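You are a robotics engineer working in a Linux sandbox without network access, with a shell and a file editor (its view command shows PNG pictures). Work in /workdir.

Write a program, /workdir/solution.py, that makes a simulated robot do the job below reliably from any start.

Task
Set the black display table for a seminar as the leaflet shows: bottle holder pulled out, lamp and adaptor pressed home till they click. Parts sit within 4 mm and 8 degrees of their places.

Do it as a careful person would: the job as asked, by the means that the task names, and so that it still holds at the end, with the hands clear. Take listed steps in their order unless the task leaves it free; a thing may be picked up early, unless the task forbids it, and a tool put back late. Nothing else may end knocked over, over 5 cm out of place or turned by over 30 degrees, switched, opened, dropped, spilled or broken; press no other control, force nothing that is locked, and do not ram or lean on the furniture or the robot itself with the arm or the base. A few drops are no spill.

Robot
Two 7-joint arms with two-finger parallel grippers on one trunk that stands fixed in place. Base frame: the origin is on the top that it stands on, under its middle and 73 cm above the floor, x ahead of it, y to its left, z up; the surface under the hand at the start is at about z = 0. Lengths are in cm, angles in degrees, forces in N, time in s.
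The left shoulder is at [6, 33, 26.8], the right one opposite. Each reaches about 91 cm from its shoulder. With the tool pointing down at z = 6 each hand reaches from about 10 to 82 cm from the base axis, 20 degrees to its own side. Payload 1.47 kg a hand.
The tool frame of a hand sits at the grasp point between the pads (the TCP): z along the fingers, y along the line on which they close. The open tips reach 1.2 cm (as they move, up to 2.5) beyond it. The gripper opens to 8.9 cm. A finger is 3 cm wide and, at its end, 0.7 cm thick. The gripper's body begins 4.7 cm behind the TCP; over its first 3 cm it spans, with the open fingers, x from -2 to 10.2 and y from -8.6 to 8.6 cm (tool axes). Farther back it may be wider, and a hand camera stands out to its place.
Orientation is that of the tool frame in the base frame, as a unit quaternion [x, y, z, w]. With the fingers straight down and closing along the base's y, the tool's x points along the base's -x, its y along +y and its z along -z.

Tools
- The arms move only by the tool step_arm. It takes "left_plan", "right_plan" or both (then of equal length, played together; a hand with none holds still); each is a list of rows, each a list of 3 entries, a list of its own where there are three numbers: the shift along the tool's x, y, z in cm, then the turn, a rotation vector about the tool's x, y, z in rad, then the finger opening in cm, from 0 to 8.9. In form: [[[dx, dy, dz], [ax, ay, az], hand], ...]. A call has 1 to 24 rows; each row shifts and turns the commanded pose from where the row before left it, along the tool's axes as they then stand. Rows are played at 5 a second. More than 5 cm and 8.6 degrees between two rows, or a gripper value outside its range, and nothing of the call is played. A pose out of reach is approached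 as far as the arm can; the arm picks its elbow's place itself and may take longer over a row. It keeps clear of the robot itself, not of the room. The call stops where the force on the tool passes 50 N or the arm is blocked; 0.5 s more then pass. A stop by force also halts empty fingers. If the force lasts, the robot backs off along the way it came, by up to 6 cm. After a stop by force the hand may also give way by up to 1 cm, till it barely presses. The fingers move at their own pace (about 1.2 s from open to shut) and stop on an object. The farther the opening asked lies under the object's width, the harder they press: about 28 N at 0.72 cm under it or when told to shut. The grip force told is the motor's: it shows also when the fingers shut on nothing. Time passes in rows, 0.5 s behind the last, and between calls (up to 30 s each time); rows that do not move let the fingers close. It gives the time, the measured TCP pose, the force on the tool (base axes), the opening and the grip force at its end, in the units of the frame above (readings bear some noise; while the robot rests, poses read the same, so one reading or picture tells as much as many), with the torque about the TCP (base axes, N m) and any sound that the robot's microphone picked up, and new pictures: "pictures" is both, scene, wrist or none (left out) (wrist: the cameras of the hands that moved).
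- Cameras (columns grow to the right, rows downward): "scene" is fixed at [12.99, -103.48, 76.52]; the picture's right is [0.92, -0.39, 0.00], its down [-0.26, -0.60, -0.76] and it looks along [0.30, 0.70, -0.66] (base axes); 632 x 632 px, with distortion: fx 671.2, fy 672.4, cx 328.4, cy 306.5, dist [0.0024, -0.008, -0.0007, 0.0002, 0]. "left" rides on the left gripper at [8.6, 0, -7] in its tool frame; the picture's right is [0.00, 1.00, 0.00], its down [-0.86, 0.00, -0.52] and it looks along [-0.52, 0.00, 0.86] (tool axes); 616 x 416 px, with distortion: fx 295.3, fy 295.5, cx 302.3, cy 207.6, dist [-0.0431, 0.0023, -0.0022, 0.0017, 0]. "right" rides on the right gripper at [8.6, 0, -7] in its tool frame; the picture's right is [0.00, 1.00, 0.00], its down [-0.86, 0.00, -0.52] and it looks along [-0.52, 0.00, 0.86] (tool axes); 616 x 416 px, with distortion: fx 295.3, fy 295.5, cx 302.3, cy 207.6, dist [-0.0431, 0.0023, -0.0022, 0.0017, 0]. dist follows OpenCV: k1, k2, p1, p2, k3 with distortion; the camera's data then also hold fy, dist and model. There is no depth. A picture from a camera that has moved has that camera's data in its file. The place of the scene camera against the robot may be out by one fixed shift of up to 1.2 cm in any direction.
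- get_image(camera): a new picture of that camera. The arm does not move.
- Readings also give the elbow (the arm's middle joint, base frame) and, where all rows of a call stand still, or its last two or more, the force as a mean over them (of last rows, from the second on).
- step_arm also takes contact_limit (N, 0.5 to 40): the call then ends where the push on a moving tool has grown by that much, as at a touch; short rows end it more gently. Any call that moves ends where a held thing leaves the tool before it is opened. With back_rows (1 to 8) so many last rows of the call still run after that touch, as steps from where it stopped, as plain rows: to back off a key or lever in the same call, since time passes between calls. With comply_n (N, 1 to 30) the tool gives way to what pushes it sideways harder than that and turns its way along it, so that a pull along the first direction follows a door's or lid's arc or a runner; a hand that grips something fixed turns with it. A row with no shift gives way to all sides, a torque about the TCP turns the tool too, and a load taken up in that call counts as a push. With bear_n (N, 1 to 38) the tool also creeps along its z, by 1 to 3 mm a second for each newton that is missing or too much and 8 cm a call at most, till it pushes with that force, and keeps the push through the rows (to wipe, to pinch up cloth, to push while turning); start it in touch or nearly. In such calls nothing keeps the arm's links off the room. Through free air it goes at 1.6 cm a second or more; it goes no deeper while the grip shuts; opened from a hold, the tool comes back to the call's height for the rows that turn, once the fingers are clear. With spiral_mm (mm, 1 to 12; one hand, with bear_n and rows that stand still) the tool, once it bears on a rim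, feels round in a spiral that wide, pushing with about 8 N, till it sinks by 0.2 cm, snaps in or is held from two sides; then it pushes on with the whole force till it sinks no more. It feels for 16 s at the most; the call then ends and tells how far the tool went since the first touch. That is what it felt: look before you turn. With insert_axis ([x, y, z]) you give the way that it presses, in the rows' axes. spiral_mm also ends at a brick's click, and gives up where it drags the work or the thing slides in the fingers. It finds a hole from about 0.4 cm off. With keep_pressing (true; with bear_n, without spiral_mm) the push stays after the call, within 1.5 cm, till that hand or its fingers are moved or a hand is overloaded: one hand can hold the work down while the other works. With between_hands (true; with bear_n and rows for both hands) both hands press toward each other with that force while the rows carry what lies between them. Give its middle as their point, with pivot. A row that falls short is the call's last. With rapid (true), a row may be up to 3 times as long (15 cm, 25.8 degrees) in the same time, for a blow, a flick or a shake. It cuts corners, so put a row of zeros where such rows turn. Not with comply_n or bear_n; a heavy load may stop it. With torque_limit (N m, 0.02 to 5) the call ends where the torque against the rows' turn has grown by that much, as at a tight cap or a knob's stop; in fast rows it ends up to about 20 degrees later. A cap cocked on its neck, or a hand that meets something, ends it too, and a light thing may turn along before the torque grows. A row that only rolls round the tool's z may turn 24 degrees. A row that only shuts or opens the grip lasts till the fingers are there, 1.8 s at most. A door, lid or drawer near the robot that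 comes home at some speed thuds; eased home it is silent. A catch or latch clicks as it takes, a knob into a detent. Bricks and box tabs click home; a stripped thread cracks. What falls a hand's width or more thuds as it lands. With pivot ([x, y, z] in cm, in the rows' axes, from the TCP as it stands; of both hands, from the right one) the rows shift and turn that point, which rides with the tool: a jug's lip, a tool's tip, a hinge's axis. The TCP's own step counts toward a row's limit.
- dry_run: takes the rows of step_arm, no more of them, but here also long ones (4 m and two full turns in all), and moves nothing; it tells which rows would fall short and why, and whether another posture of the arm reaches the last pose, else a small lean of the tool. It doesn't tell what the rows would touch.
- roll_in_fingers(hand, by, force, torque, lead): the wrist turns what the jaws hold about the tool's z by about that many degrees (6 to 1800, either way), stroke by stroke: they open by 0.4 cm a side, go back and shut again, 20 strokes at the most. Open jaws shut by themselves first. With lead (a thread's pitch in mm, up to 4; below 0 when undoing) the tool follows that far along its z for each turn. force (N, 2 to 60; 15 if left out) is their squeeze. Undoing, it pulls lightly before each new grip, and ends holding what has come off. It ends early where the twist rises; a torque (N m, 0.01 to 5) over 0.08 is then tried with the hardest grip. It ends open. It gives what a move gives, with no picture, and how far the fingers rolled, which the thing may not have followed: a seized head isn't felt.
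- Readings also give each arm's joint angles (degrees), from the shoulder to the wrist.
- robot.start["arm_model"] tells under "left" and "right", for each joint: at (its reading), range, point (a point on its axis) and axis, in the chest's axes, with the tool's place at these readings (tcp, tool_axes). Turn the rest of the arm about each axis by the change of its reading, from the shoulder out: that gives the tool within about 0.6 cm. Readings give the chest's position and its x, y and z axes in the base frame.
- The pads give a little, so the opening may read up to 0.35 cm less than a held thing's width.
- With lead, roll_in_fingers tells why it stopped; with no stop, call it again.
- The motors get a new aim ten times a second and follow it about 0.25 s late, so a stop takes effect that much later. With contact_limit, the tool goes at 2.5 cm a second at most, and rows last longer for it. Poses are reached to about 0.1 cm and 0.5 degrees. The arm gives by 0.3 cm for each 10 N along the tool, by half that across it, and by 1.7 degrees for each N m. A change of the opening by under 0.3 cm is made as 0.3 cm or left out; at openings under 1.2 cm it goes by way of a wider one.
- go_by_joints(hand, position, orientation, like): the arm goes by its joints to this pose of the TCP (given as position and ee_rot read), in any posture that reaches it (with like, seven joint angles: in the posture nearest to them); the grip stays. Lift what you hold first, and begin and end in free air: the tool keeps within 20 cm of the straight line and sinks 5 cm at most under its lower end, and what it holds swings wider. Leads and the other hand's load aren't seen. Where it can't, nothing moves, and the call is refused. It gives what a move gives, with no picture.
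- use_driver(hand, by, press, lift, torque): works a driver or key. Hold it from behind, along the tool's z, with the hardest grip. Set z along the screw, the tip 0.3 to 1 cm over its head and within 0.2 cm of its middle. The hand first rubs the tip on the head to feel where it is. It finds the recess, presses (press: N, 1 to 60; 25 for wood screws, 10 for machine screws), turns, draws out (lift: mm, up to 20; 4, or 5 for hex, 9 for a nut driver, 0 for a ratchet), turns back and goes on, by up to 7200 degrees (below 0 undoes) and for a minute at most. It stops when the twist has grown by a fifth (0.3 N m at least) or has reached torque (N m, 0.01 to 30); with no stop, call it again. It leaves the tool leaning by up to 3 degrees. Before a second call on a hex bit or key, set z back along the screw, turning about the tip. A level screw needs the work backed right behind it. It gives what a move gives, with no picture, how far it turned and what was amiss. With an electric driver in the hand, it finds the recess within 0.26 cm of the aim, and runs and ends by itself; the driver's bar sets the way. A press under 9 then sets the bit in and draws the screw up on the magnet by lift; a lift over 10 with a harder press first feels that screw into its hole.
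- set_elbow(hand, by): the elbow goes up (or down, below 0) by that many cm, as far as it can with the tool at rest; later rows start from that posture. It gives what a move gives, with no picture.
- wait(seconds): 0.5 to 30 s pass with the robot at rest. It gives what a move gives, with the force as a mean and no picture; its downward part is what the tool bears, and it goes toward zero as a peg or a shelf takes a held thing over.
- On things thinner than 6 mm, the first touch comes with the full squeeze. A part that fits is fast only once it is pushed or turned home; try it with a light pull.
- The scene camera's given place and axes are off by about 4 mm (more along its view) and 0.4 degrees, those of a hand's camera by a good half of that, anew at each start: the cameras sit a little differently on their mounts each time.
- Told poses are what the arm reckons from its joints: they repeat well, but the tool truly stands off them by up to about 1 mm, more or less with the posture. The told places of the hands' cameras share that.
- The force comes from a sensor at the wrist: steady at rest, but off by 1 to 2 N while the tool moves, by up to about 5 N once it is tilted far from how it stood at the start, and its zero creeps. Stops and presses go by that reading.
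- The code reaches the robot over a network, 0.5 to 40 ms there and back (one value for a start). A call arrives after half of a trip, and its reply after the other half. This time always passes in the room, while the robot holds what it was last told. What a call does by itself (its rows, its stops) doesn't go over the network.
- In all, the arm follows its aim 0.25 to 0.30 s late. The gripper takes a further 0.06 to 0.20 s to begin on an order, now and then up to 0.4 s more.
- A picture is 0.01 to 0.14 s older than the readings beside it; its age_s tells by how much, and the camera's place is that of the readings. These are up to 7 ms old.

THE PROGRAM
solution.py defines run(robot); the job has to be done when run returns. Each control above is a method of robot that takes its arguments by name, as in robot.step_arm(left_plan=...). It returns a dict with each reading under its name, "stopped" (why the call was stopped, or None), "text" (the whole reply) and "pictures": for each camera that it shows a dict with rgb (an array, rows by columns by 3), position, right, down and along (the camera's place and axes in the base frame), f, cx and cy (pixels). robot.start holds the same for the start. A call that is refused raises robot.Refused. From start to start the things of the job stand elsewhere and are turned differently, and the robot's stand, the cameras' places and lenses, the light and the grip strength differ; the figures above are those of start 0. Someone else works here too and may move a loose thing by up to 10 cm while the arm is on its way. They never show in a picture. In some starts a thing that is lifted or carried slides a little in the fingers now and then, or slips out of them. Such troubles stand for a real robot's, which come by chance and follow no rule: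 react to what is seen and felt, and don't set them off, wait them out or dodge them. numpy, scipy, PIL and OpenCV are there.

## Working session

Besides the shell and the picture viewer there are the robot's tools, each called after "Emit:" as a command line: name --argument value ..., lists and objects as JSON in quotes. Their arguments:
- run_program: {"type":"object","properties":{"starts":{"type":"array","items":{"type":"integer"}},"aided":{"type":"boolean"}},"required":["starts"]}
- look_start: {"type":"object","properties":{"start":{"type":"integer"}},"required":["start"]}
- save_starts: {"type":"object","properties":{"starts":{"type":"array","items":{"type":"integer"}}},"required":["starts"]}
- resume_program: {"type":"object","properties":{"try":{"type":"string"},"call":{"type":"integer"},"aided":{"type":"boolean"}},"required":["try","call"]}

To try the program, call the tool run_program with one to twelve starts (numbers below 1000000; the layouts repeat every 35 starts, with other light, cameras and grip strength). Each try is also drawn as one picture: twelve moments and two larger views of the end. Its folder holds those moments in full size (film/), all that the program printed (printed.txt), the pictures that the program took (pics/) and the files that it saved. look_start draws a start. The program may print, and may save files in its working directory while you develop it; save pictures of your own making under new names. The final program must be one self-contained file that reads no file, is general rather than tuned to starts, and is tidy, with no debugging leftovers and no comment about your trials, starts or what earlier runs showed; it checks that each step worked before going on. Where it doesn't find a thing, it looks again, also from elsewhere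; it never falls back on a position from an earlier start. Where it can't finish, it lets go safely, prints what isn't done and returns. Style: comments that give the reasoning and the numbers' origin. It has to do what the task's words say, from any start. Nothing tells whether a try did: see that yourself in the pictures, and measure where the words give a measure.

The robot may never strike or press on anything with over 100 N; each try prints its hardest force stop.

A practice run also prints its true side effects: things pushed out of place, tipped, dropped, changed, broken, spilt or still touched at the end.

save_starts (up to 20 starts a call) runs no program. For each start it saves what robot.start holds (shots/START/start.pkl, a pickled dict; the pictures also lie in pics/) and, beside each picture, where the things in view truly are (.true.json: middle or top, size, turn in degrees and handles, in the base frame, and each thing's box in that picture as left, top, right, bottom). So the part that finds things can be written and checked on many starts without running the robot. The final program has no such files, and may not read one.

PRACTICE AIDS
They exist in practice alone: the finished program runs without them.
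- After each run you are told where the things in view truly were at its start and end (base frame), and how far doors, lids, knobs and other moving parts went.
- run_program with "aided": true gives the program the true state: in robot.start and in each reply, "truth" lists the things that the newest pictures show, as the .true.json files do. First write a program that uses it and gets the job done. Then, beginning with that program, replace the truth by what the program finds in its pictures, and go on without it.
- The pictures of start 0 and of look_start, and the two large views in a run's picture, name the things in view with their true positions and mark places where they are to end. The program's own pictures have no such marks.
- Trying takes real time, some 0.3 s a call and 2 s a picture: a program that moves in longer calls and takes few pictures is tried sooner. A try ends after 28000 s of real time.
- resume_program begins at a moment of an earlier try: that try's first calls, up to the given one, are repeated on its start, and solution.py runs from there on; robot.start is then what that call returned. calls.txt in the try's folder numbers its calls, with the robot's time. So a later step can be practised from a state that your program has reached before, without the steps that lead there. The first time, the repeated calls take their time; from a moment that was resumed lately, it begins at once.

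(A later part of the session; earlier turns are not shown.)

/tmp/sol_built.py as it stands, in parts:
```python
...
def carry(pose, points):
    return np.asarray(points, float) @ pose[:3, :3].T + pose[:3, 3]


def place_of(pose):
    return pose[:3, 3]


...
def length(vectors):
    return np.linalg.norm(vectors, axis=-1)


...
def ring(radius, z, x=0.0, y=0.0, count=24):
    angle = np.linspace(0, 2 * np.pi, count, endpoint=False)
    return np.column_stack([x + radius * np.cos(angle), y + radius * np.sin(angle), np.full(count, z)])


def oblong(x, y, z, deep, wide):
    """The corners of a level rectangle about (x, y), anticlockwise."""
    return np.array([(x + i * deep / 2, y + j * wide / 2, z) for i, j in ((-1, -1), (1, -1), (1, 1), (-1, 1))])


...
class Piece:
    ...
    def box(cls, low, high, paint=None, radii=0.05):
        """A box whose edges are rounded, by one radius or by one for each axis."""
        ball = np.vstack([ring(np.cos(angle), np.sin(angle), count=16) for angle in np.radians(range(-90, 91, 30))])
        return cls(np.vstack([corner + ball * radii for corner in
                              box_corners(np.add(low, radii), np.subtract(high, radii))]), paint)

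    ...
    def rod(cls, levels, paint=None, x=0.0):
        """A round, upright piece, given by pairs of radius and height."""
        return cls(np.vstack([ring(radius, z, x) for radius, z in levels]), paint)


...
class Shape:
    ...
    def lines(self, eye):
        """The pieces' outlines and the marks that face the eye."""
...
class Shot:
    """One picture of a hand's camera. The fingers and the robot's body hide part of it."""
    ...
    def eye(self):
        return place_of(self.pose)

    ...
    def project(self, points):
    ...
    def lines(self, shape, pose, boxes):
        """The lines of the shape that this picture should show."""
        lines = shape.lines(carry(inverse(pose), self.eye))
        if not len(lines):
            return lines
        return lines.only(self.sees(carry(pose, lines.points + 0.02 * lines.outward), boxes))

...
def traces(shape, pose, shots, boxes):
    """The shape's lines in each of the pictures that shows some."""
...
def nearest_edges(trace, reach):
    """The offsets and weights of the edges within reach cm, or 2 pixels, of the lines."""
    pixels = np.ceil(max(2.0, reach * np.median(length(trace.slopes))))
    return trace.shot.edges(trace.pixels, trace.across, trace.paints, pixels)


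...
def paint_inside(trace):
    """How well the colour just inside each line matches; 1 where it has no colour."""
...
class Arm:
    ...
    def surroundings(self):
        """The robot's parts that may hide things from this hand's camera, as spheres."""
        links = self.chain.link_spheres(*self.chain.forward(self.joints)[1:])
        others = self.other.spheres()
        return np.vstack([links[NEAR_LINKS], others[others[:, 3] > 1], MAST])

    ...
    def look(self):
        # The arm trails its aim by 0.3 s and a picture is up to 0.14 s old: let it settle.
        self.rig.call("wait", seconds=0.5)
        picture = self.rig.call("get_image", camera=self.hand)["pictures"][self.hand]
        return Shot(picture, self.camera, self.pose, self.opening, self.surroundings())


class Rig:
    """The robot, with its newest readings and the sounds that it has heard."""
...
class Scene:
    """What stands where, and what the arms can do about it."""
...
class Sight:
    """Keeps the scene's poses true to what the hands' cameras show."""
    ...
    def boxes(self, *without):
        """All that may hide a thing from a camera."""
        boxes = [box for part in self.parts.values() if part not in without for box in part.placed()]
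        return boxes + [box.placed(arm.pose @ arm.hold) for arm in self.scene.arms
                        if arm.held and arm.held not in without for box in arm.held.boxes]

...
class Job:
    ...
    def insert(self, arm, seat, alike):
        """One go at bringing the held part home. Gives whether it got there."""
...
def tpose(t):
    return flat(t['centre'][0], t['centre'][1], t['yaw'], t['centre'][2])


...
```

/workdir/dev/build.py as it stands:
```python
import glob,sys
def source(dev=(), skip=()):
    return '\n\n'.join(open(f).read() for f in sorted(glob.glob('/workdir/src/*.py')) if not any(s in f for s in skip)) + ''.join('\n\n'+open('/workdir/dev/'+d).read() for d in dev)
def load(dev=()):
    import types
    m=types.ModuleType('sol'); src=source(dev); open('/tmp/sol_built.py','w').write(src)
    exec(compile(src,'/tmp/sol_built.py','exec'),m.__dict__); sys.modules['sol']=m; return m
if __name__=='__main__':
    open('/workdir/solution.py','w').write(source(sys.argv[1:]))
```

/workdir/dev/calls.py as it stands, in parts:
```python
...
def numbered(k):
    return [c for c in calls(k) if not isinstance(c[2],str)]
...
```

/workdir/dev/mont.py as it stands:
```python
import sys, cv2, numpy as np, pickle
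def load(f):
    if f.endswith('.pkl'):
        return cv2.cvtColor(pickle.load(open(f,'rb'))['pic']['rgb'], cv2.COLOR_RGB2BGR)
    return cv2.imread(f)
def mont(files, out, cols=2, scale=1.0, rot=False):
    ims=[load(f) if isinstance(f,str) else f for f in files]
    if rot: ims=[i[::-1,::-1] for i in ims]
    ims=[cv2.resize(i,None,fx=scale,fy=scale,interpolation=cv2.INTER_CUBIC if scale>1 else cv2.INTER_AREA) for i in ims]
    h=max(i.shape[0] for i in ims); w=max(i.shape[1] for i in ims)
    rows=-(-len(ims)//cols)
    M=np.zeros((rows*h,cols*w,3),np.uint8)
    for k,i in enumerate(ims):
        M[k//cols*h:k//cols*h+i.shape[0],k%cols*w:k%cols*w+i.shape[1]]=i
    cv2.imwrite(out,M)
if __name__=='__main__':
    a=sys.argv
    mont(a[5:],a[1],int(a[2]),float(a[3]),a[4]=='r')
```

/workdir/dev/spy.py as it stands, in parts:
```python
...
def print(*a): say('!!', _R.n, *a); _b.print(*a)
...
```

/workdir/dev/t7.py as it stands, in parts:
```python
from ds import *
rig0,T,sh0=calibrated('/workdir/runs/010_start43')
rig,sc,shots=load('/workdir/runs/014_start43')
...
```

Emit:
run_program --starts '[47,61,67]' --aided true

```text
start 47: the program ran to its end; ended at 384 s after 221 calls; force stops 0; side effects: none; picture: runs/015_start47/film.png
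truly, at the start (base frame, cm): small bottle middle [23.8, -17.4, 8.3], turned -75.0 degrees; display tablet middle [41.3, -53.8, 8.1], turned 17.0 degrees; phone middle [42.6, -58.3, 8.2], turned 17.0 degrees; board marker middle [47.8, 20.5, 7.1], turned -112.0 degrees; board marker middle [45.6, 14.9, 7.1], turned -112.0 degrees; pen block middle [11.3, -23.3, 2.2], turned 61.0 degrees; lamp post middle [54.0, 11.4, 9.7], turned -112.0 degrees; lamp head middle [15.8, -43.5, 1.0], turned 25.0 degrees; mains adaptor middle [15.5, -5.8, 3.0], turned -168.0 degrees; leaflet middle [56.4, -19.5, 20.0], turned -84.0 degrees; display table bottle holder middle [35.5, -3.6, 5.0], slid to 0.0 (shut 0.0, open 8.6); device block middle [42.0, -56.1, 1.5], turned -73.0 degrees; marker board middle [51.0, 15.8, 1.8], turned -112.0 degrees; adaptor rest middle [23.9, -27.6, 1.3], turned -90.0 degrees; model table middle [27.2, 28.5, 2.7], turned -90.0 degrees
truly, at the end (base frame, cm): small bottle middle [23.8, -17.4, 8.3], turned -75.0 degrees; display tablet middle [41.3, -53.8, 8.1], turned 17.0 degrees; phone middle [42.6, -58.3, 8.2], turned 17.0 degrees; board marker middle [39.6, -13.4, 11.4], turned 7.0 degrees; board marker middle [39.6, -16.7, 11.4], turned -15.0 degrees; pen block middle [39.6, -15.0, 6.9], turned 90.0 degrees; lamp post middle [54.0, 11.4, 9.7], turned -112.0 degrees; lamp head middle [15.8, -43.5, 1.0], turned 25.0 degrees; mains adaptor middle [40.1, -32.2, 8.3], turned -90.0 degrees
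truly, parts that move: display table bottle holder slides from 0 (shut) to 86 (open) mm: 0 at the start, 0 to 0 on the way, 0 at the end
Trouble: no hand gets at the lamp post
Trouble: no hand gets at the lamp post
Trouble: no hand gets at the lamp post
Trouble: no hand gets at the lamp post
Trouble: no hand gets at the lamp post
Not done: put the lamp post in its place
Not done: put the lamp head in its place
Not done: pull the bottle holder out
Not done: put the bottle in its place
Not done: put the tablet in its place
Not done: put the phone in its place

start 61: the program ran to its end; ended at 827 s after 506 calls; force stops 0; side effects: none; picture: runs/015_start61/film.png
truly, at the start (base frame, cm): small bottle middle [21.0, 8.4, 8.3], turned 3.0 degrees; display tablet middle [30.8, -33.7, 8.1], turned 11.0 degrees; phone middle [31.7, -38.3, 8.2], turned 11.0 degrees; board marker middle [43.5, 39.7, 7.1], turned -77.0 degrees; board marker middle [44.8, 33.8, 7.1], turned -77.0 degrees; pen block middle [19.2, -4.1, 2.2], turned -40.0 degrees; lamp post middle [53.8, 35.7, 9.7], turned -77.0 degrees; lamp head middle [13.5, -16.2, 1.0], turned 46.0 degrees; mains adaptor middle [26.8, -7.9, 3.8], turned -85.0 degrees; leaflet middle [58.0, 0.1, 20.0], turned -90.0 degrees; display table bottle holder middle [35.5, 16.4, 5.0], slid to 0.0 (shut 0.0, open 8.6); adaptor rest middle [26.8, -7.9, 1.3], turned -85.0 degrees; marker board middle [48.8, 37.6, 1.8], turned -77.0 degrees; device block middle [31.3, -36.0, 1.5], turned -79.0 degrees; model table middle [27.1, 48.5, 2.7], turned -90.0 degrees
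truly, at the end (base frame, cm): small bottle middle [25.4, 16.3, 9.5], turned -1.0 degrees; display tablet middle [28.9, -3.0, 11.3], turned 90.0 degrees; phone middle [29.1, -20.0, 11.5], turned 90.0 degrees; board marker middle [39.6, 6.6, 11.4], turned -43.0 degrees; board marker middle [39.6, 3.2, 11.4], turned -2.0 degrees; pen block middle [39.6, 4.9, 6.9], turned -90.0 degrees; lamp post middle [39.6, -24.3, 12.7], turned -90.0 degrees; lamp head middle [39.7, -18.7, 20.9], turned -90.0 degrees; mains adaptor middle [40.1, -12.1, 8.3], turned -90.0 degrees
truly, parts that move: display table bottle holder slides from 0 (shut) to 86 (open) mm: 0 at the start, 0 to 86 on the way, 86 at the end
Trouble: the bottle is no longer where it was
Trouble: the bottle is no longer where it was
Trouble: the bottle is no longer where it was
Trouble: the bottle is no longer where it was

start 67: the program ran to its end; ended at 208 s after 115 calls; force stops 0; side effects: none; picture: runs/015_start67/film.png
truly, at the start (base frame, cm): display tablet middle [32.0, -62.6, 8.1], turned 9.0 degrees; phone middle [32.8, -67.3, 8.2], turned 9.0 degrees; board marker middle [43.6, 5.6, 7.1], turned -105.0 degrees; board marker middle [42.0, -0.1, 7.1], turned -105.0 degrees; pen block middle [25.3, -51.2, 2.2], turned 78.0 degrees; lamp post middle [50.9, -2.8, 9.7], turned -105.0 degrees; lamp head middle [11.0, -52.3, 1.0], turned 122.0 degrees; mains adaptor middle [24.7, -24.5, 1.5], turned -148.0 degrees; display table bottle holder middle [35.5, -13.6, 5.0], slid to 0.0 (shut 0.0, open 8.6); grey castor wheel middle [18.3, -81.8, 0.9], turned -90.0 degrees; marker board middle [47.3, 1.3, 1.8], turned -105.0 degrees; grey castor wheel middle [18.3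, -90.2, 0.9], turned -90.0 degrees; castor stem middle [18.3, -97.5, 2.8], turned -90.0 degrees; leaflet middle [56.8, -32.3, 20.0], turned -89.0 degrees; device block middle [32.4, -65.0, 1.5], turned -81.0 degrees; model table middle [27.2, 18.5, 2.7], turned -90.0 degrees
truly, at the end (base frame, cm): small bottle middle [11.7, -8.8, 8.3], turned 30.0 degrees; display tablet middle [32.0, -62.6, 8.1], turned 9.0 degrees; phone middle [32.8, -67.3, 8.2], turned 9.0 degrees; board marker middle [43.6, 5.6, 7.1], turned -105.0 degrees; board marker middle [39.6, -26.8, 11.4], turned 4.0 degrees; pen block middle [39.6, -25.1, 6.9], turned -90.0 degrees; lamp post middle [50.9, -2.8, 9.7], turned -105.0 degrees; lamp head middle [11.0, -52.3, 1.0], turned 122.0 degrees; mains adaptor middle [24.7, -24.5, 1.5], turned -148.0 degrees
truly, parts that move: display table bottle holder slides from 0 (shut) to 86 (open) mm: 0 at the start, 0 to 0 on the way, 0 at the end
Trouble: no free way for the left arm
Trouble: no free way for the left arm
Trouble: no free way for the left arm
Trouble: no free way for the left arm
Trouble: no free way for the left arm
Not done: put the second marker in its place
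Not done: put the adaptor in its place
Not done: put the lamp post in its place
Not done: put the lamp head in its place
Not done: pull the bottle holder out
Not done: put the bottle in its place
Not done: put the tablet in its place
Not done: put the phone in its place
```

```bash
cd /workdir; cat > dev/log.sh <<'E'
#!/bin/bash
grep -v "TOUCH" $1/log.txt | cut -c1-${2:-150} | sed 's/step_arm//; s/stopped in row/row/; s/contact_limit/cl/; s/ hand)/)/; s/, /,/g; s/ tilt 0$//'
E
dev/log.sh runs/015_start61
```

```text
  49 locate tablet 10 ([1.2,-31.9,8.1],'up 1.0') err [0.07,-0.21,0.0] yaw -0.2
  49 locate phone 10 ([2.0,-36.4,8.2],'up 1.0') err [-0.06,-0.04,0.0] yaw -0.4
  49 locate bottle 10 ([-8.6,10.4,8.3],'up 1.0') err [0.04,0.02,-0.0] yaw 0.0
  49 locate first marker 10 ([15.1,35.6,7.1],'up 1.0') err [0.01,-0.17,0.0] yaw 0.0
  49 locate second marker 10 ([13.8,41.5,7.1],'up 1.0') err [-0.01,-0.19,0.0] yaw 0.0
  49 locate lamp post 10 ([24.1,37.6,9.7],'up 1.0') err [0.01,-0.08,0.0] yaw 3.9
  49 locate pen block 10 ([-10.5,-2.1,2.2],'up 1.0') err [-0.04,-0.01,-0.0] yaw -0.8
  49 locate lamp head 10 ([-16.2,-14.2,1.0],'up 1.0') err [-0.07,0.0,-0.0] yaw -0.1
  49 locate adaptor 10 ([-2.9,-5.8,2.9],'up 1.0') err [-0.02,0.17,-0.85] yaw -2.6
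  49 locate adaptor rest 10 ([-3.6,-31.6,1.2],'up 1.0') err [-0.74,-25.68,-0.05] yaw 23.8
  49 ends lamp head 45.94 46.0
  49 ends tablet 10.84 11.0
  49 ends phone 10.57 11.0
== pen block 49 82.3 cpu 24.35
  plan pen block left 0.4 width 3.2 tilt 0.0
  54 check pen block True 0.70/121 err [-0.01,0.01,-0.0] yaw -0.8
  57 check pen block True 0.79/121 err [-0.03,0.01,-0.0] yaw -0.8
  62 rest 0.75/97 moved [0.01,-0.01,0.01] ang 0.06 err [-0.01,0.03,0.01] yaw 0.5
  68 hand 0.86/97 moved [0.04,0.01,-0.04] ang 0.06 err [0.08,-0.03,-0.0] yaw 0.2
      shift [0.03,0.06,-0.0] 1.00/86
  71 hand 0.85/97 moved [-0.02,0.01,-0.03] ang 0.1 err [0.04,0.0,-0.04] yaw -0.3
      shift [0.02,0.08,0.0] 1.00/85
  73 insert True off [0.03,0.07,0.09]
  77 check pen block True 0.94/98 err [0.03,-0.02,0.0] yaw -0.4
== first marker 77 141.8 cpu 26.09
  plan first marker left 0.0 width 1.4 tilt 0.0
  83 check first marker True 0.86/75 err [0.15,0.11,0.0] yaw 0.0
  86 check first marker True 0.90/75 err [0.14,0.09,0.0] yaw 0.0
  91 rest 0.87/73 moved [0.05,-0.01,-0.01] ang 0.14 err [-0.05,0.01,-0.01] yaw 0.0
  97 hand 0.87/95 moved [0.03,-0.0,-0.02] ang 0.09 err [0.01,0.04,-0.05] yaw 0.0
      shift [-0.1,0.0,0.0] 0.91/47
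  100 hand 0.87/88 moved [0.02,-0.03,-0.03] ang 0.1 err [0.03,0.0,-0.02] yaw 0.0
      shift [-0.1,0.0,0.0] 0.92/43
  102 insert True off [-0.09,-0.01,0.11]
  106 check first marker True 0.82/67 err [-0.12,0.12,-0.05] yaw 0.0
== second marker 106 182.0 cpu 27.83
  plan second marker left 0.56 width 1.4 tilt 0.0
  110 check second marker True 0.86/74 err [0.06,0.03,0.0] yaw 0.0
  113 check second marker True 0.90/74 err [0.05,0.03,0.0] yaw 0.0
  118 rest 0.87/72 moved [0.01,-0.01,-0.01] ang 0.1 err [-0.04,-0.04,-0.01] yaw 0.0
  125 hand 0.89/77 moved [0.21,-0.01,-0.03] ang 1.78 err [0.16,-0.05,-0.04] yaw 0.0
      shift [-0.03,0.01,0.0] 0.93/49
  128 hand 0.86/59 moved [0.08,0.0,-0.02] ang 0.58 err [0.25,-0.02,-0.07] yaw 0.0 tilt 2
      shift [-0.02,-0.0,0.0] 0.94/50
  132 hand 0.84/56 moved [0.02,0.02,-0.04] ang 0.18 err [0.27,-0.06,-0.06] yaw 0.0 tilt 2
   # 134  230.9 the left tool went since the first touch: [-0.17,-0.43,-3.56] | row 2 (left): it sank and bears again,or is
      SPIRAL [39.4,6.23,16.53]
  134 insert True off [-0.15,-0.63,0.14]
  138 check second marker True 0.53/46 err [-0.06,0.09,-0.05] yaw 0.0
== adaptor 138 234.8 cpu 29.68
  plan adaptor left 0.7 width 4.4 tilt 0.0
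  143 check adaptor True 0.63/57 err [-0.49,-0.0,-0.85] yaw -0.7
  146 check adaptor True 0.67/51 err [-0.8,-0.02,-0.85] yaw -0.1
  plan adaptor left 0.7 width 4.4 tilt 0.0
  150 check adaptor True 0.52/69 err [-0.45,-0.01,-0.85] yaw -0.6
  153 check adaptor True 0.69/51 err [-0.78,-0.02,-0.85] yaw 0.2
  158 rest 0.37/46 moved [0.0,0.0,0.0] ang 0.0 err [-0.69,0.05,0.85] yaw 0.3
  164 hand 0.79/71 moved [0.32,-0.0,-0.45] ang 2.97 err [-0.4,-0.04,0.34] yaw -0.2
      shift [-0.02,-0.01,0.0] 0.93/151
  167 hand 0.79/70 moved [0.03,0.0,-0.03] ang 0.42 err [-0.34,0.02,0.33] yaw 0.2 tilt 3
      shift [-0.02,-0.01,0.0] 0.90/111
  171 hand 0.82/70 moved [0.0,-0.01,-0.02] ang 0.76 err [-0.41,-0.02,0.36] yaw -0.3 tilt 3
   # 173  277.4 the left tool went since the first touch: [-0.26,0.18,-0.57] | row 2 (left): it sank and bears again,or is 
      SPIRAL [39.63,-12.04,11.53]
   # 185  286.4 heard: snap
  188 insert True off [-0.26,-0.04,-0.33]
  192 check adaptor True 0.42/72 err [0.08,-0.05,0.0] yaw -0.2 tilt 1
== lamp post 192 293.2 cpu 30.78
  plan lamp post left 0.0 width 1.2 tilt 0.0
  199 check lamp post True 0.64/126 err [0.06,0.02,0.0] yaw 3.7
  202 check lamp post True 0.66/126 err [0.08,0.05,0.0] yaw 1.4
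  207 rest 0.74/102 moved [0.04,-0.07,0.0] ang 0.08 err [0.0,-0.07,0.0] yaw -0.7
  215 hand 0.94/124 moved [0.01,0.04,-0.04] ang 0.02 err [0.09,-0.05,0.0] yaw -0.1
      shift [0.06,-0.02,-0.0] 1.00/132
  218 hand 0.81/124 moved [0.12,0.01,-0.01] ang 0.87 err [0.19,-0.02,-0.04] yaw -0.1
      shift [0.06,-0.07,-0.0] 0.94/136
   # 227  340.4 heard: snap
  232 insert True off [0.11,-0.18,0.06]
  236 check lamp post True 0.84/125 err [0.02,-0.04,0.0] yaw -0.1
== lamp head 236 349.3 cpu 33.2
  plan lamp head left 1.5 width 2.6 tilt 15.0
  242 check lamp head True 0.90/93 err [-0.01,0.02,-0.0] yaw 0.0
  245 check lamp head True 0.94/80 err [0.01,0.03,-0.0] yaw 0.0
  250 rest 0.77/70 moved [0.03,0.05,-0.03] ang 0.13 err [-0.01,0.04,-0.02] yaw 0.1
  255 hand 0.72/71 moved [0.0,-0.01,-0.07] ang 0.15 err [-0.1,0.06,-0.04] yaw -0.3 tilt 1
      shift [0.07,-0.03,-0.0] 1.00/19
  258 hand 0.77/71 moved [0.03,-0.01,0.03] ang 0.17 err [-0.11,0.07,-0.05] yaw 0.2
      shift [0.07,-0.04,-0.0] 0.98/37
  262 hand 0.87/59 moved [-0.01,-0.04,-0.01] ang 0.21 err [-0.08,-0.05,-0.09] yaw -0.3
   # 264  389.5 the left tool went since the first touch: [-0.05,0.11,-0.39] | row 2 (left): it sank and bears again,or is 
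      SPIRAL [39.58,-23.3,23.61]
   # 272  395.5 heard: snap
  278 insert True off [0.0,-0.02,-0.12]
  282 check lamp head True 0.90/90 err [-0.07,-0.07,0.1] yaw -0.9 tilt 2
== pull 282
  plan bottle left 0.0 width 3.1 tilt 0.0
  287 check bottle True 0.60/44 err [0.08,-0.03,-0.0] yaw 0.0
  290 check bottle False 0.35/44 err [0.08,-0.03,-0.0] yaw 0.0
!! 291 Trouble: the bottle is no longer where it was
  300 locate bottle 3 ([-8.7,10.4,8.3],'up 1.0') err [0.02,-0.01,-0.0] yaw 0.0
== pull 300
  plan bottle left 0.0 width 3.1 tilt 0.0
  303 check bottle True 0.62/44 err [0.1,-0.02,-0.0] yaw 0.0
  306 check bottle False 0.37/44 err [0.1,-0.02,-0.0] yaw 0.0
!! 307 Trouble: the bottle is no longer where it was
  316 locate bottle 3 ([-8.6,10.4,8.3],'up 1.0') err [0.03,-0.01,-0.0] yaw 0.0
== pull 316
  plan bottle left 0.0 width 3.1 tilt 0.0
  319 check bottle True 0.60/44 err [0.07,-0.03,-0.0] yaw 0.0
  322 check bottle False 0.36/44 err [0.07,-0.03,-0.0] yaw 0.0
!! 323 Trouble: the bottle is no longer where it was
  332 locate bottle 3 ([-8.6,10.3,8.3],'up 1.0') err [0.03,-0.02,-0.0] yaw 0.0
== pull 332
  plan bottle left 0.0 width 3.1 tilt 0.0
  335 check bottle True 0.58/44 err [0.06,-0.03,-0.0] yaw 0.0
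  338 check bottle False 0.34/44 err [0.06,-0.03,-0.0] yaw 0.0
!! 339 Trouble: the bottle is no longer where it was
  348 locate bottle 3 ([-8.7,10.4,8.3],'up 1.0') err [0.01,-0.01,-0.0] yaw 0.0
== pull 348
  plan bottle left 0.0 width 3.1 tilt 0.0
  351 check bottle True 0.66/44 err [0.11,0.0,-0.0] yaw 0.0
  354 check bottle True 0.42/44 err [0.23,-0.03,-0.0] yaw 0.0
  359 rest 0.38/42 moved [0.0,0.0,0.0] ang 0.0 err [-0.22,-0.05,-0.0] yaw 0.0
  365 hand 0.44/42 moved [-0.04,-0.0,0.2] ang 0.06 err [-0.24,-0.0,0.14] yaw 0.0
      shift [-0.08,-0.07,-0.0] 1.00/68
  368 hand 0.42/42 moved [0.06,0.0,-0.12] ang 0.28 err [-0.17,-0.02,0.06] yaw 0.0
      shift [-0.03,-0.02,-0.0] 1.00/50
  370 insert True off [-0.02,-0.06,-0.02]
  374 check bottle True 0.58/44 err [-0.07,-0.03,-0.0] yaw 0.0
  389 check bottle holder True 0.69/34 [-0.15,18.26,0.0]
  398 check bottle holder True 0.83/86 [-8.72,18.36,0.0]
== bottle 398 672.4 cpu 138.96
  plan bottle left 0.01 width 3.1 tilt 0.0
  413 check bottle True 0.59/44 err [-0.05,-0.02,-0.0] yaw 0.0
  416 check bottle True 0.42/44 err [0.23,-0.03,-0.0] yaw 0.0
  421 rest 0.42/42 moved [-0.04,0.0,-0.0] ang 0.0 err [-0.27,0.05,-0.0] yaw 0.0
  427 hand 0.37/40 moved [0.0,0.0,0.0] ang 0.0 err [-0.34,0.02,0.1] yaw 0.0
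      shift [0.2,0.05,0.0] 0.69/45
  430 hand 0.48/42 moved [0.1,0.01,-0.09] ang 0.45 err [-0.22,0.01,-0.04] yaw 0.0 tilt 1
      shift [0.18,0.04,0.0] 0.68/35
  432 insert True off [0.2,0.05,0.06]
  436 check bottle True 0.62/44 err [0.07,0.04,-0.0] yaw 0.0
== tablet 436 733.4 cpu 143.04
  plan tablet right 0.99 width 0.8 tilt 0.0
  447 check tablet True 0.87/86 err [-0.17,-0.05,0.0] yaw -0.2
  450 check tablet True 0.95/85 err [-0.32,-0.11,0.0] yaw -0.2
  455 rest 1.00/35 moved [0.0,-0.02,-0.0] ang 0.04 err [-0.35,0.14,-0.0] yaw 0.3
  462 hand 0.97/37 moved [-0.01,-0.03,0.15] ang 0.1 err [-0.33,0.12,0.1] yaw -0.1 tilt 6
      shift [-0.07,0.07,0.0] 1.00/63
  465 hand 0.97/43 moved [-0.03,-0.01,-0.16] ang 0.25 err [-0.41,0.09,0.01] yaw -0.1 tilt 6
      shift [-0.06,0.04,0.0] 0.98/62
  467 insert True off [-0.06,0.07,-0.0]
  472 check tablet True 0.47/85 err [-0.09,-0.77,0.26] yaw -6.2 tilt 34
== phone 472 783.4 cpu 145.26
  plan phone right 0.26 width 0.8 tilt 0.0
  478 check phone True 0.90/121 err [0.15,0.06,0.0] yaw 1.2
  481 check phone True 0.98/123 err [0.01,0.03,0.0] yaw 0.4
  486 rest 0.95/105 moved [-0.43,-0.03,0.0] ang 0.16 err [-0.41,-0.03,0.0] yaw 0.3
  492 hand 0.84/118 moved [-0.08,-0.05,0.31] ang 0.42 err [-0.51,-0.04,0.35] yaw -0.2 tilt 6
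      shift [-0.07,-0.02,-0.0] 0.93/106
  495 hand 0.76/118 moved [0.1,0.0,-0.1] ang 0.73 err [-0.42,-0.09,0.19] yaw -0.1 tilt 6
      shift [-0.06,-0.0,-0.0] 0.92/98
  497 insert True off [0.03,0.04,-0.19]
  502 check phone True 0.90/109 err [-0.03,0.04,0.15] yaw 0.8 tilt 32
END 827.1 cpu 146.76
```

```bash
cd /workdir/dev && export OMP_NUM_THREADS=1 OPENBLAS_NUM_THREADS=1 && cat > nd.py <<'E'
import sys,time; sys.path.insert(0,'/workdir/dev')
import build,numpy as np,glob,json,pickle,cv2; from calls import *
from mont import mont
np.set_printoptions(precision=2,suppress=True,linewidth=170)
S=build.load(['rec.py'])
NAMES = {'pen block':'pen block','adaptor':'mains adaptor','lamp post':'lamp post','lamp head':'lamp head','bottle':'small bottle','tablet':'display tablet','phone':'phone',
  'first marker':'board marker','second marker':'board marker','adaptor rest':'adaptor rest'}
class Fake:
    class Refused(Exception): pass
    def __init__(s,start): s.start=start
class Run:
    def __init__(s,d):
        s.d=d=d if d.startswith('/') else glob.glob('/workdir/runs/'+d)[0]; s.C=numbered(d); s.notes=pickle.load(open(d+'/notes.pkl','rb'))
        s.rig=S.Rig(Fake(s.C[0][2])); s.sc=S.Scene(s.rig); s.si=S.Sight(s.sc); s.pics=[n for n,c in enumerate(s.C) if c[0]=='get_image']
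        if s.notes: s.cams(s.notes[0])
    def cams(s,note):
        for h,(e,g) in note['cams'].items(): s.rig.arms[h].camera.error=e; s.rig.arms[h].camera.gain=g
    def shot(s,n):
        c=s.C[n]; s.rig.reading.update(c[2]); arm=s.rig.arms[c[1]['camera']]
        t=S.Shot(pic(c),arm.camera,arm.pose,arm.opening,arm.surroundings()); t.n=n; t.truth=c[2].get('truth') or []; return t
    def restore(s,note):
        """scene as before the note; gives part, arm, shot"""
        s.cams(note)
        for n,p in note['poses'].items(): s.sc.parts[n].pose=p
        for a in s.sc.arms: a.held=None
        arm=s.rig.arms[note['hand']]; arm.held=note['held'] and s.sc.parts[note['held']]; arm.hold=note['hold']
        n=min(k for k in s.pics if k>=note['n']+(note['kind']=='check'))
        return s.sc.parts[note['part']],arm,s.shot(n)
    def true(s,shot,part,near):
        ts=[t for t in shot.truth if t['name']==NAMES.get(part.name)]
        if not ts: return None
        t=min(ts,key=lambda t:S.length(np.array(t['centre'])-S.place_of(near))); P=near.copy(); P[:3,3]=t['centre']; return P
def overlay(shot,items,boxes=(),crop=None,scale=2,gamma=.7):
    im=cv2.resize((255*(shot.raw[...,::-1]/255.)**gamma).astype(np.uint8),None,fx=scale,fy=scale,interpolation=cv2.INTER_CUBIC)
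    for shape,pose,col in items:
        l=shot.lines(shape,pose,boxes)
        if len(l):
            for p in shot.project(S.carry(pose,l.points)): cv2.circle(im,tuple(np.round((p+.5)*scale-.5).astype(int)),1,col,-1)
    if crop is not None:
        c,r=crop; x,y=np.round(shot.project(np.array(c,float))*scale).astype(int); r=int(r*scale)
        im=cv2.copyMakeBorder(im,r,r,r,r,0); x=int(np.clip(x,0,616*scale)); y=int(np.clip(y,0,416*scale)); im=im[y:y+2*r,x:x+2*r].copy()
    cv2.putText(im,str(shot.n),(3,15),0,.5,(0,0,255),1)
    return im
E
cat > ov.py <<'E'
from nd import *
# ov.py run cols radius scale n...   (true pose red, believed pose green)
R=Run(sys.argv[1]); ims=[]; want=list(map(int,sys.argv[5:]))
for note in R.notes:
    if not any(0<=w-note['n']<=2*(note['kind']=='check') for w in want): continue
    part,arm,shot=R.restore(note)
    if shot.n not in want: continue
    P=arm.pose@arm.hold if arm.held is part else part.pose; T=R.true(shot,part,P)
    Q=P if T is None else T; l=shot.lines(part.shape,Q,R.si.boxes(part))
    c=S.carry(Q,l.points).mean(0) if len(l) else S.place_of(Q)
    ims.append(overlay(shot,[(part.shape,Q,(0,0,255))],R.si.boxes(part),(c,int(sys.argv[3])),float(sys.argv[4])))
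mont(ims,'/workdir/v/a.png',int(sys.argv[2]))
E
python3 ov.py 015_start61 4 105 2 287 290 359 365 143 153 158 164 192 118 125 138
```

```text
(no output)
```

View /workdir/v/a.png

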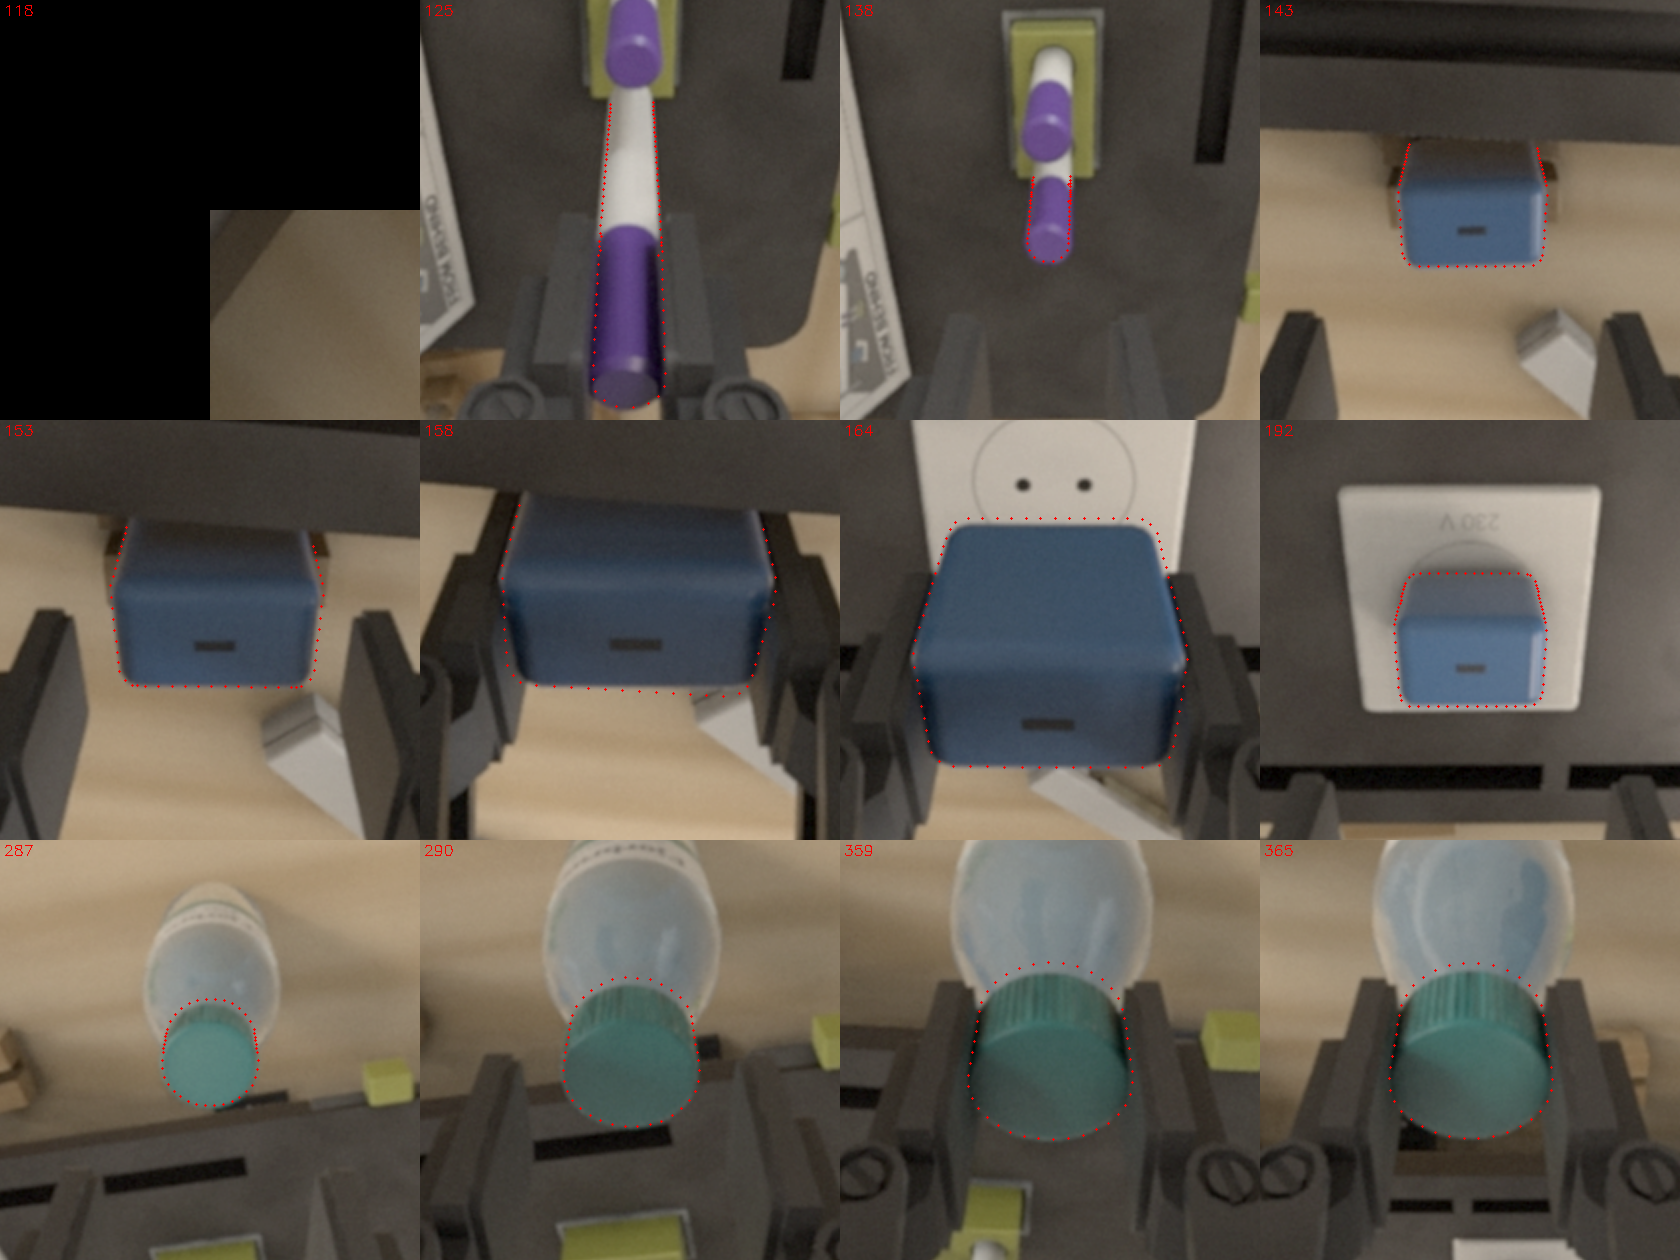

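```bash
cd /workdir/dev && export OMP_NUM_THREADS=1 OPENBLAS_NUM_THREADS=1 && cat > refine.py <<'E'
from nd import *
from scipy.optimize import minimize
P,M,Sh=S.Piece,S.Mark,S.Shape
def samples(names,runs,survey=True):
    out=[]
    for d in runs:
        R=Run(d)
        for k,note in enumerate(R.notes):
            if k==0 and survey:
                R.restore(note)
                for part in [R.sc.parts[n] for n in names]:
                    for n in R.pics[:10]:
                        sh=R.shot(n); T=part.pose is not None and R.true(sh,part,part.pose)
                        if T is not None and T is not False and part.pose[2,2]>.9 and len(sh.lines(part.shape,T,R.si.boxes(part)))>25: out.append((sh,T,R.si.boxes(part),.4))
            if note['part'] not in names: continue
            part,arm,shot=R.restore(note); Q=arm.pose@arm.hold if arm.held is part else part.pose
            ts=[t for t in shot.truth if t['name']==NAMES[part.name]]
            if not ts: continue
            t=min(ts,key=lambda t:S.length(np.array(t['centre'])-S.place_of(Q)))
            if t['tilt']>0 or S.length(np.array(t['centre'])-S.place_of(Q))>2: continue
            out.append((shot,S.tpose(t),R.si.boxes(part),1))
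    return out
def score(shape,data,shift=np.eye(4)):
    tot=n=0
    for shot,T,bx,w in data:
        for tr in S.traces(shape,T@shift,[shot],bx):
            off,wt=S.nearest_edges(tr,.25); sg=np.maximum(.8,.06*S.length(tr.slopes))
            tot+=w*(wt*np.exp(-.5*(off/sg)**2)*S.paint_inside(tr)).mean(); n+=w
    return tot/n
MODELS={
 'bottle':(['bottle'],lambda r,lo,hi,b: Sh([P.rod([(r,lo),(r,hi-b),(r-b,hi)],'teal')]),[1.53,6.8,8.3,.1]),
 'adaptor':(['adaptor'],lambda a,b,lo,hi,r: Sh([P.box((-a,-b,lo),(a,b,hi),'blue',r)]),[2.18,1.48,-1.2,2.95,.45]),
 'port':(['adaptor'],lambda a,b,z: Sh(marks=[M(S.oblong(0,0,z,a,b),'dark')],spacing=.15),[.9,.3,2.95]),
 'block':(['pen block'],lambda a,b,hi,r,h,hx: Sh([P.box((-a,-b,-2.2),(a,b,hi),'green',r)],[M(S.ring(h,hi,x),'dark') for x in (-hx,hx)]),[3,1.6,2.2,.1,.78,1.6]),
 'marker':(['first marker','second marker'],lambda r1,r2,hi,b,r3,lo,mid: Sh([P.rod([(r1,mid),(r2,hi-b),(r2-b,hi)],'purple'),P.rod([(r3,lo),(r3,mid)],'white')]),[.7,.62,5.9,.1,.7,-5.9,2.1]),
 'post':(['lamp post'],lambda a,lo,hi: Sh([P.box((-a,-a,lo),(a,a,hi),None,.05)],[M(S.oblong(0,0,hi,2*a,2*a))]),[.6,-8.5,8.5]),
 'head':(['lamp head'],lambda a,b,hi,r,lo: Sh([P.box((-a,-b,lo),(a,b,hi),'white',r),P.box((4.3,-1.3,-1),(6.9,1.3,.1),'white'),P.box((-6.5,-1.1,-1),(2.7,1.1,.1))]),[6.9,1.3,1,.15,.1]),
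 'tablet':(['tablet'],lambda a,y0,y1,hi,r,ry: Sh([P.box((-a,y0,-6.9),(a,y1,hi),None,(r,ry,r))],spacing=.5),[10.65,-.5,.3,6.9,.9,.3]),
 'phone':(['phone'],lambda a,y0,y1,hi,r,ry: Sh([P.box((-a,y0,-7),(a,y1,hi),None,(r,ry,r))]),[3.4,-.4,.4,7,.9,.3]),
}
if __name__=='__main__':
  runs=sorted(d for g in sys.argv[2].split(',') for d in glob.glob('/workdir/runs/'+g))
  for key in sys.argv[1].split(','):
    names,f,x=MODELS[key]; data=samples(names,runs); x=np.array(x,float); best=s0=score(f(*x),data)
    for step in (.15,.08,.04,.02):
        for _ in range(2):
            for i in range(len(x)):
                for sg in (1,-1):
                    y=x.copy(); y[i]+=sg*step
                    try: v=score(f(*y),data)
                    except Exception: continue
                    if v>best: best,x=v,y; break
    print(key,len(data),'%.2f -> %.2f'%(s0,best),x,flush=True)
E
(python3 refine.py bottle,adaptor,port,block,post '015*' > /tmp/o0 & python3 refine.py marker,head,tablet,phone '015*' > /tmp/o1; wait; cat /tmp/o0 /tmp/o1)
```

```text
bottle 33 0.46 -> 0.50 [1.51 6.87 8.45 0.08]
adaptor 22 0.47 -> 0.58 [ 2.11  1.44 -1.4   2.97  0.49]
port 22 0.71 -> 0.76 [0.81 0.28 3.03]
block 31 0.47 -> 0.50 [3.04 1.6  2.12 0.14 0.69 1.64]
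post 13 0.43 -> 0.44 [ 0.62 -8.27  8.5 ]
marker 42 0.58 -> 0.62 [ 0.64  0.66  5.67 -0.05  0.72 -5.5   1.64]
head 24 0.65 -> 0.66 [6.9  1.32 0.98 0.13 0.25]
tablet 17 0.56 -> 0.70 [10.51 -0.44  0.38  7.15  1.11  0.22]
phone 14 0.69 -> 0.73 [ 3.34 -0.36  0.5   7.06  0.98  0.24]
```

```bash
cd /workdir && dev/log.sh runs/015_start47 | cut -c1-130 | grep -v shift | head -70; dev/log.sh runs/015_start67 | cut -c1-130| grep -v shift | head -42
```

```text
  48 locate tablet 10 ([11.6,-32.0,8.1],'up 1.0') err [0.04,-0.08,-0.0] yaw 0.0
  48 locate phone 10 ([13.0,-36.3,8.2],'up 1.0') err [0.05,0.06,-0.0] yaw 0.2
  48 locate bottle 10 ([-5.8,4.6,8.3],'up 1.0') err [0.13,0.06,-0.0] yaw 0.0
  48 locate first marker 10 ([15.8,36.8,7.1],'up 1.0') err [-0.03,-0.01,0.0] yaw 0.0
  48 locate second marker 10 ([18.0,42.4,7.1],'up 1.0') err [-0.04,-0.02,0.0] yaw 0.0
  48 locate lamp post 10 ([-7.4,-44.5,0.6],'up 0.0') err [-31.74,-77.77,-9.1] yaw -42.8
  48 locate pen block 10 ([-18.3,-1.3,2.2],'up 1.0') err [0.14,0.1,-0.0] yaw 0.5
  48 locate lamp head 10 ([-13.8,-21.5,1.0],'up 1.0') err [0.05,0.06,-0.0] yaw -0.4
  48 locate adaptor 10 ([-14.1,16.1,3.0],'up 1.0') err [0.07,0.03,-0.05] yaw -3.5
  48 locate adaptor rest 10 ([-5.8,-5.6,1.3],'up 1.0') err [0.04,0.11,-0.05] yaw 0.2
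  57 ends lamp head 24.55 25.0
  57 ends tablet 17.04 17.0
  57 ends phone 17.24 17.0
== pen block 57 117.3 cpu 36.17
  plan pen block left 1.65 width 3.2 tilt 15.0
  69 check pen block True 0.74/121 err [0.14,0.0,-0.0] yaw 0.5
  72 check pen block True 0.71/121 err [0.16,0.03,-0.0] yaw 0.1
  77 rest 0.60/108 moved [-0.08,0.05,0.04] ang 0.07 err [0.06,0.06,0.0] yaw -0.1
  83 hand 0.75/108 moved [-0.06,0.03,-0.02] ang 0.6 err [0.07,0.11,0.0] yaw -0.0
  86 hand 0.69/108 moved [0.02,-0.01,0.04] ang 0.43 err [0.06,0.11,-0.01] yaw 0.1 tilt 1
  90 hand 0.80/108 moved [-0.03,-0.03,-0.02] ang 0.04 err [-0.01,0.14,-0.01] yaw 0.1 tilt 1
   # 92  172.6 the left tool went since the first touch: [-0.06,0.05,-1.93] | row 2 (left): it sank and bears again,or is h
      SPIRAL [39.66,-14.36,9.99]
  92 insert True off [0.08,-0.04,0.0]
  96 check pen block True 0.94/99 err [0.16,-0.05,0.0] yaw 0.0
== first marker 96 176.8 cpu 44.0
  plan first marker right 0.0 width 1.4 tilt 0.0
  111 check first marker True 0.75/96 err [-0.04,0.0,0.0] yaw 0.0
  114 check first marker True 0.75/96 err [-0.07,-0.02,0.0] yaw 0.0
  119 rest 0.67/88 moved [0.08,0.02,-0.0] ang 0.05 err [0.13,-0.07,-0.01] yaw 0.0
  126 hand 0.92/77 moved [-0.07,-0.1,0.0] ang 0.66 err [0.07,-0.01,0.01] yaw 0.0
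  129 hand 0.91/77 moved [0.04,0.0,-0.01] ang 0.2 err [0.06,-0.04,-0.08] yaw 0.0
  131 insert True off [-0.08,-0.05,0.13]
  135 check first marker True 0.85/66 err [0.03,0.09,-0.05] yaw 0.0
== second marker 135 247.6 cpu 50.64
  plan second marker right 0.46 width 1.4 tilt 0.0
  140 check second marker True 0.77/96 err [-0.05,-0.01,0.0] yaw 0.0
  143 check second marker True 0.74/96 err [-0.08,0.01,0.0] yaw 0.0
  148 rest 0.68/86 moved [0.04,0.03,-0.01] ang 0.09 err [0.12,0.0,-0.01] yaw 0.0
  155 hand 0.92/68 moved [0.05,-0.09,-0.03] ang 0.55 err [0.2,-0.01,-0.05] yaw 0.0
  158 hand 0.88/45 moved [0.05,-0.02,-0.02] ang 0.47 err [0.28,-0.02,-0.11] yaw 0.0
  162 hand 0.82/36 moved [0.03,0.01,0.02] ang 0.27 err [0.28,0.01,-0.09] yaw 0.0 tilt 1
   # 164  308.2 the right tool went since the first touch: [-0.34,0.2,-0.07]
      SPIRAL [39.38,-13.23,16.46]
  167 insert True off [-0.32,0.15,0.06]
  171 check second marker True 0.76/49 err [0.06,0.01,-0.05] yaw 0.0
== adaptor 171 314.7 cpu 54.21
  plan adaptor right 0.37 width 3.0 tilt 0.0
  176 check adaptor True 0.48/72 err [0.17,0.06,-0.05] yaw -0.4
  179 check adaptor True 0.41/72 err [0.2,-0.01,-0.05] yaw -1.9
  184 rest 0.42/49 moved [-0.26,-0.03,0.0] ang 0.06 err [-0.07,-0.02,0.06] yaw 0.1 tilt 1
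  191 hand 0.93/55 moved [0.0,0.07,1.31] ang 0.2 err [-0.16,-0.06,0.28] yaw 0.1 tilt 5
  194 hand 0.94/54 moved [-0.01,0.03,-0.02] ang 0.04 err [-0.12,-0.04,0.24] yaw 0.2 tilt 4
  198 hand 0.91/55 moved [0.01,-0.02,0.04] ang 0.06 err [-0.22,-0.03,0.24] yaw -0.4 tilt 4
   # 200  358.8 the right tool went since the first touch: [-0.28,-0.37,-1.11] | row 2 (right): it sank and bears again,or 
      SPIRAL [39.85,-32.1,12.52]
   # 210  366.5 heard: snap
  213 insert True off [0.01,-0.28,-0.32]
  217 check adaptor True 0.68/72 err [-0.03,0.03,0.0] yaw 0.9 tilt 2
== lamp post 217 374.0 cpu 56.71
!! 217 Trouble: no hand gets at the lamp post
== lamp post 217 374.0 cpu 57.35
!! 217 Trouble: no hand gets at the lamp post
== lamp post 217 374.0 cpu 58.0
!! 217 Trouble: no hand gets at the lamp post
== lamp post 217 374.0 cpu 58.63
!! 217 Trouble: no hand gets at the lamp post
== lamp post 217 374.0 cpu 59.25
!! 217 Trouble: no hand gets at the lamp post
!! 221 Not done: put the lamp post in its place
  44 locate tablet 9 ([2.4,-30.9,8.1],'up 1.0') err [0.04,-0.24,0.0] yaw 0.1
  44 locate phone 9 ([3.1,-35.4,8.2],'up 1.0') err [-0.09,-0.03,0.0] yaw -0.5
  44 locate bottle 9 ([-17.9,23.3,8.3],'up 1.0') err [0.07,0.08,-0.0] yaw 0.0
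  44 locate first marker 9 ([12.4,31.8,7.1],'up 1.0') err [0.02,-0.12,-0.0] yaw 0.0
  44 locate second marker 9 ([14.0,37.5,7.1],'up 1.0') err [-0.0,-0.06,-0.0] yaw 0.0
  44 locate lamp post 9 ([21.3,29.2,9.7],'up 1.0') err [-0.03,0.04,-0.0] yaw 0.5
  44 locate pen block 9 ([-4.4,-19.2,2.2],'up 1.0') err [-0.07,0.04,0.0] yaw -0.0
  44 locate lamp head 9 ([-18.7,-20.4,1.0],'up 1.0') err [-0.04,-0.04,0.0] yaw -0.2
  44 locate adaptor 9 ([-4.9,7.5,1.5],'up -0.0') err [0.0,0.05,-0.0] yaw 0.6 tilt 90
  44 locate adaptor rest 9 ([-5.8,-5.6,1.3],'up 1.0') err [-0.06,0.06,-0.05] yaw 0.1
  44 ends lamp head 121.77 122.0
  44 ends tablet 9.06 9.0
  44 ends phone 8.5 9.0
== pen block 44 66.4 cpu 28.5
  plan pen block right 2.81 width 3.2 tilt 15.0
  55 check pen block True 0.71/121 err [-0.06,0.08,0.0] yaw -0.8
  58 check pen block True 0.70/121 err [-0.05,0.15,0.0] yaw 0.3
  63 rest 0.77/108 moved [0.03,-0.03,0.01] ang 0.16 err [0.18,-0.07,0.06] yaw 0.3
  70 hand 0.98/108 moved [0.01,0.05,-0.01] ang 0.12 err [0.1,0.01,0.03] yaw 0.0
  73 hand 0.99/108 moved [0.03,-0.01,-0.03] ang 0.48 err [0.19,0.07,-0.01] yaw 0.0 tilt 1
  77 hand 0.99/107 moved [-0.0,0.04,0.01] ang 0.89 err [0.16,0.01,-0.03] yaw -0.0 tilt 1
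  78 insert True off [0.02,-0.07,0.14]
  82 check pen block True 0.96/99 err [-0.09,-0.07,-0.0] yaw 0.0
== first marker 82 153.1 cpu 32.79
  plan first marker right 0.0 width 1.4 tilt 0.0
  88 check first marker True 0.84/75 err [-0.08,-0.06,-0.0] yaw 0.0
  91 check first marker True 0.89/74 err [-0.13,-0.05,-0.0] yaw 0.0
  96 rest 0.80/70 moved [0.04,-0.02,-0.0] ang 0.11 err [0.18,0.04,-0.0] yaw 0.0
  102 hand 0.92/79 moved [-0.06,0.08,-0.06] ang 0.6 err [0.19,0.03,-0.08] yaw 0.0
  105 hand 0.91/84 moved [0.02,-0.02,0.01] ang 0.17 err [0.21,0.04,-0.07] yaw 0.0 tilt 1
  107 insert True off [-0.07,-0.18,0.09]
  111 check first marker True 0.86/66 err [-0.05,0.06,-0.05] yaw 0.0
== second marker 111 199.6 cpu 35.76
  plan second marker left 0.37 width 1.4 tilt 0.0
!! 115 Trouble: no free way for the left arm
== second marker 115 207.7 cpu 41.83
  plan second marker left 0.37 width 1.4 tilt 0.0
!! 115 Trouble: no free way for the left arm
== second marker 115 207.7 cpu 47.78
  plan second marker left 0.37 width 1.4 tilt 0.0
!! 115 Trouble: no free way for the left arm
== second marker 115 207.7 cpu 53.62
```

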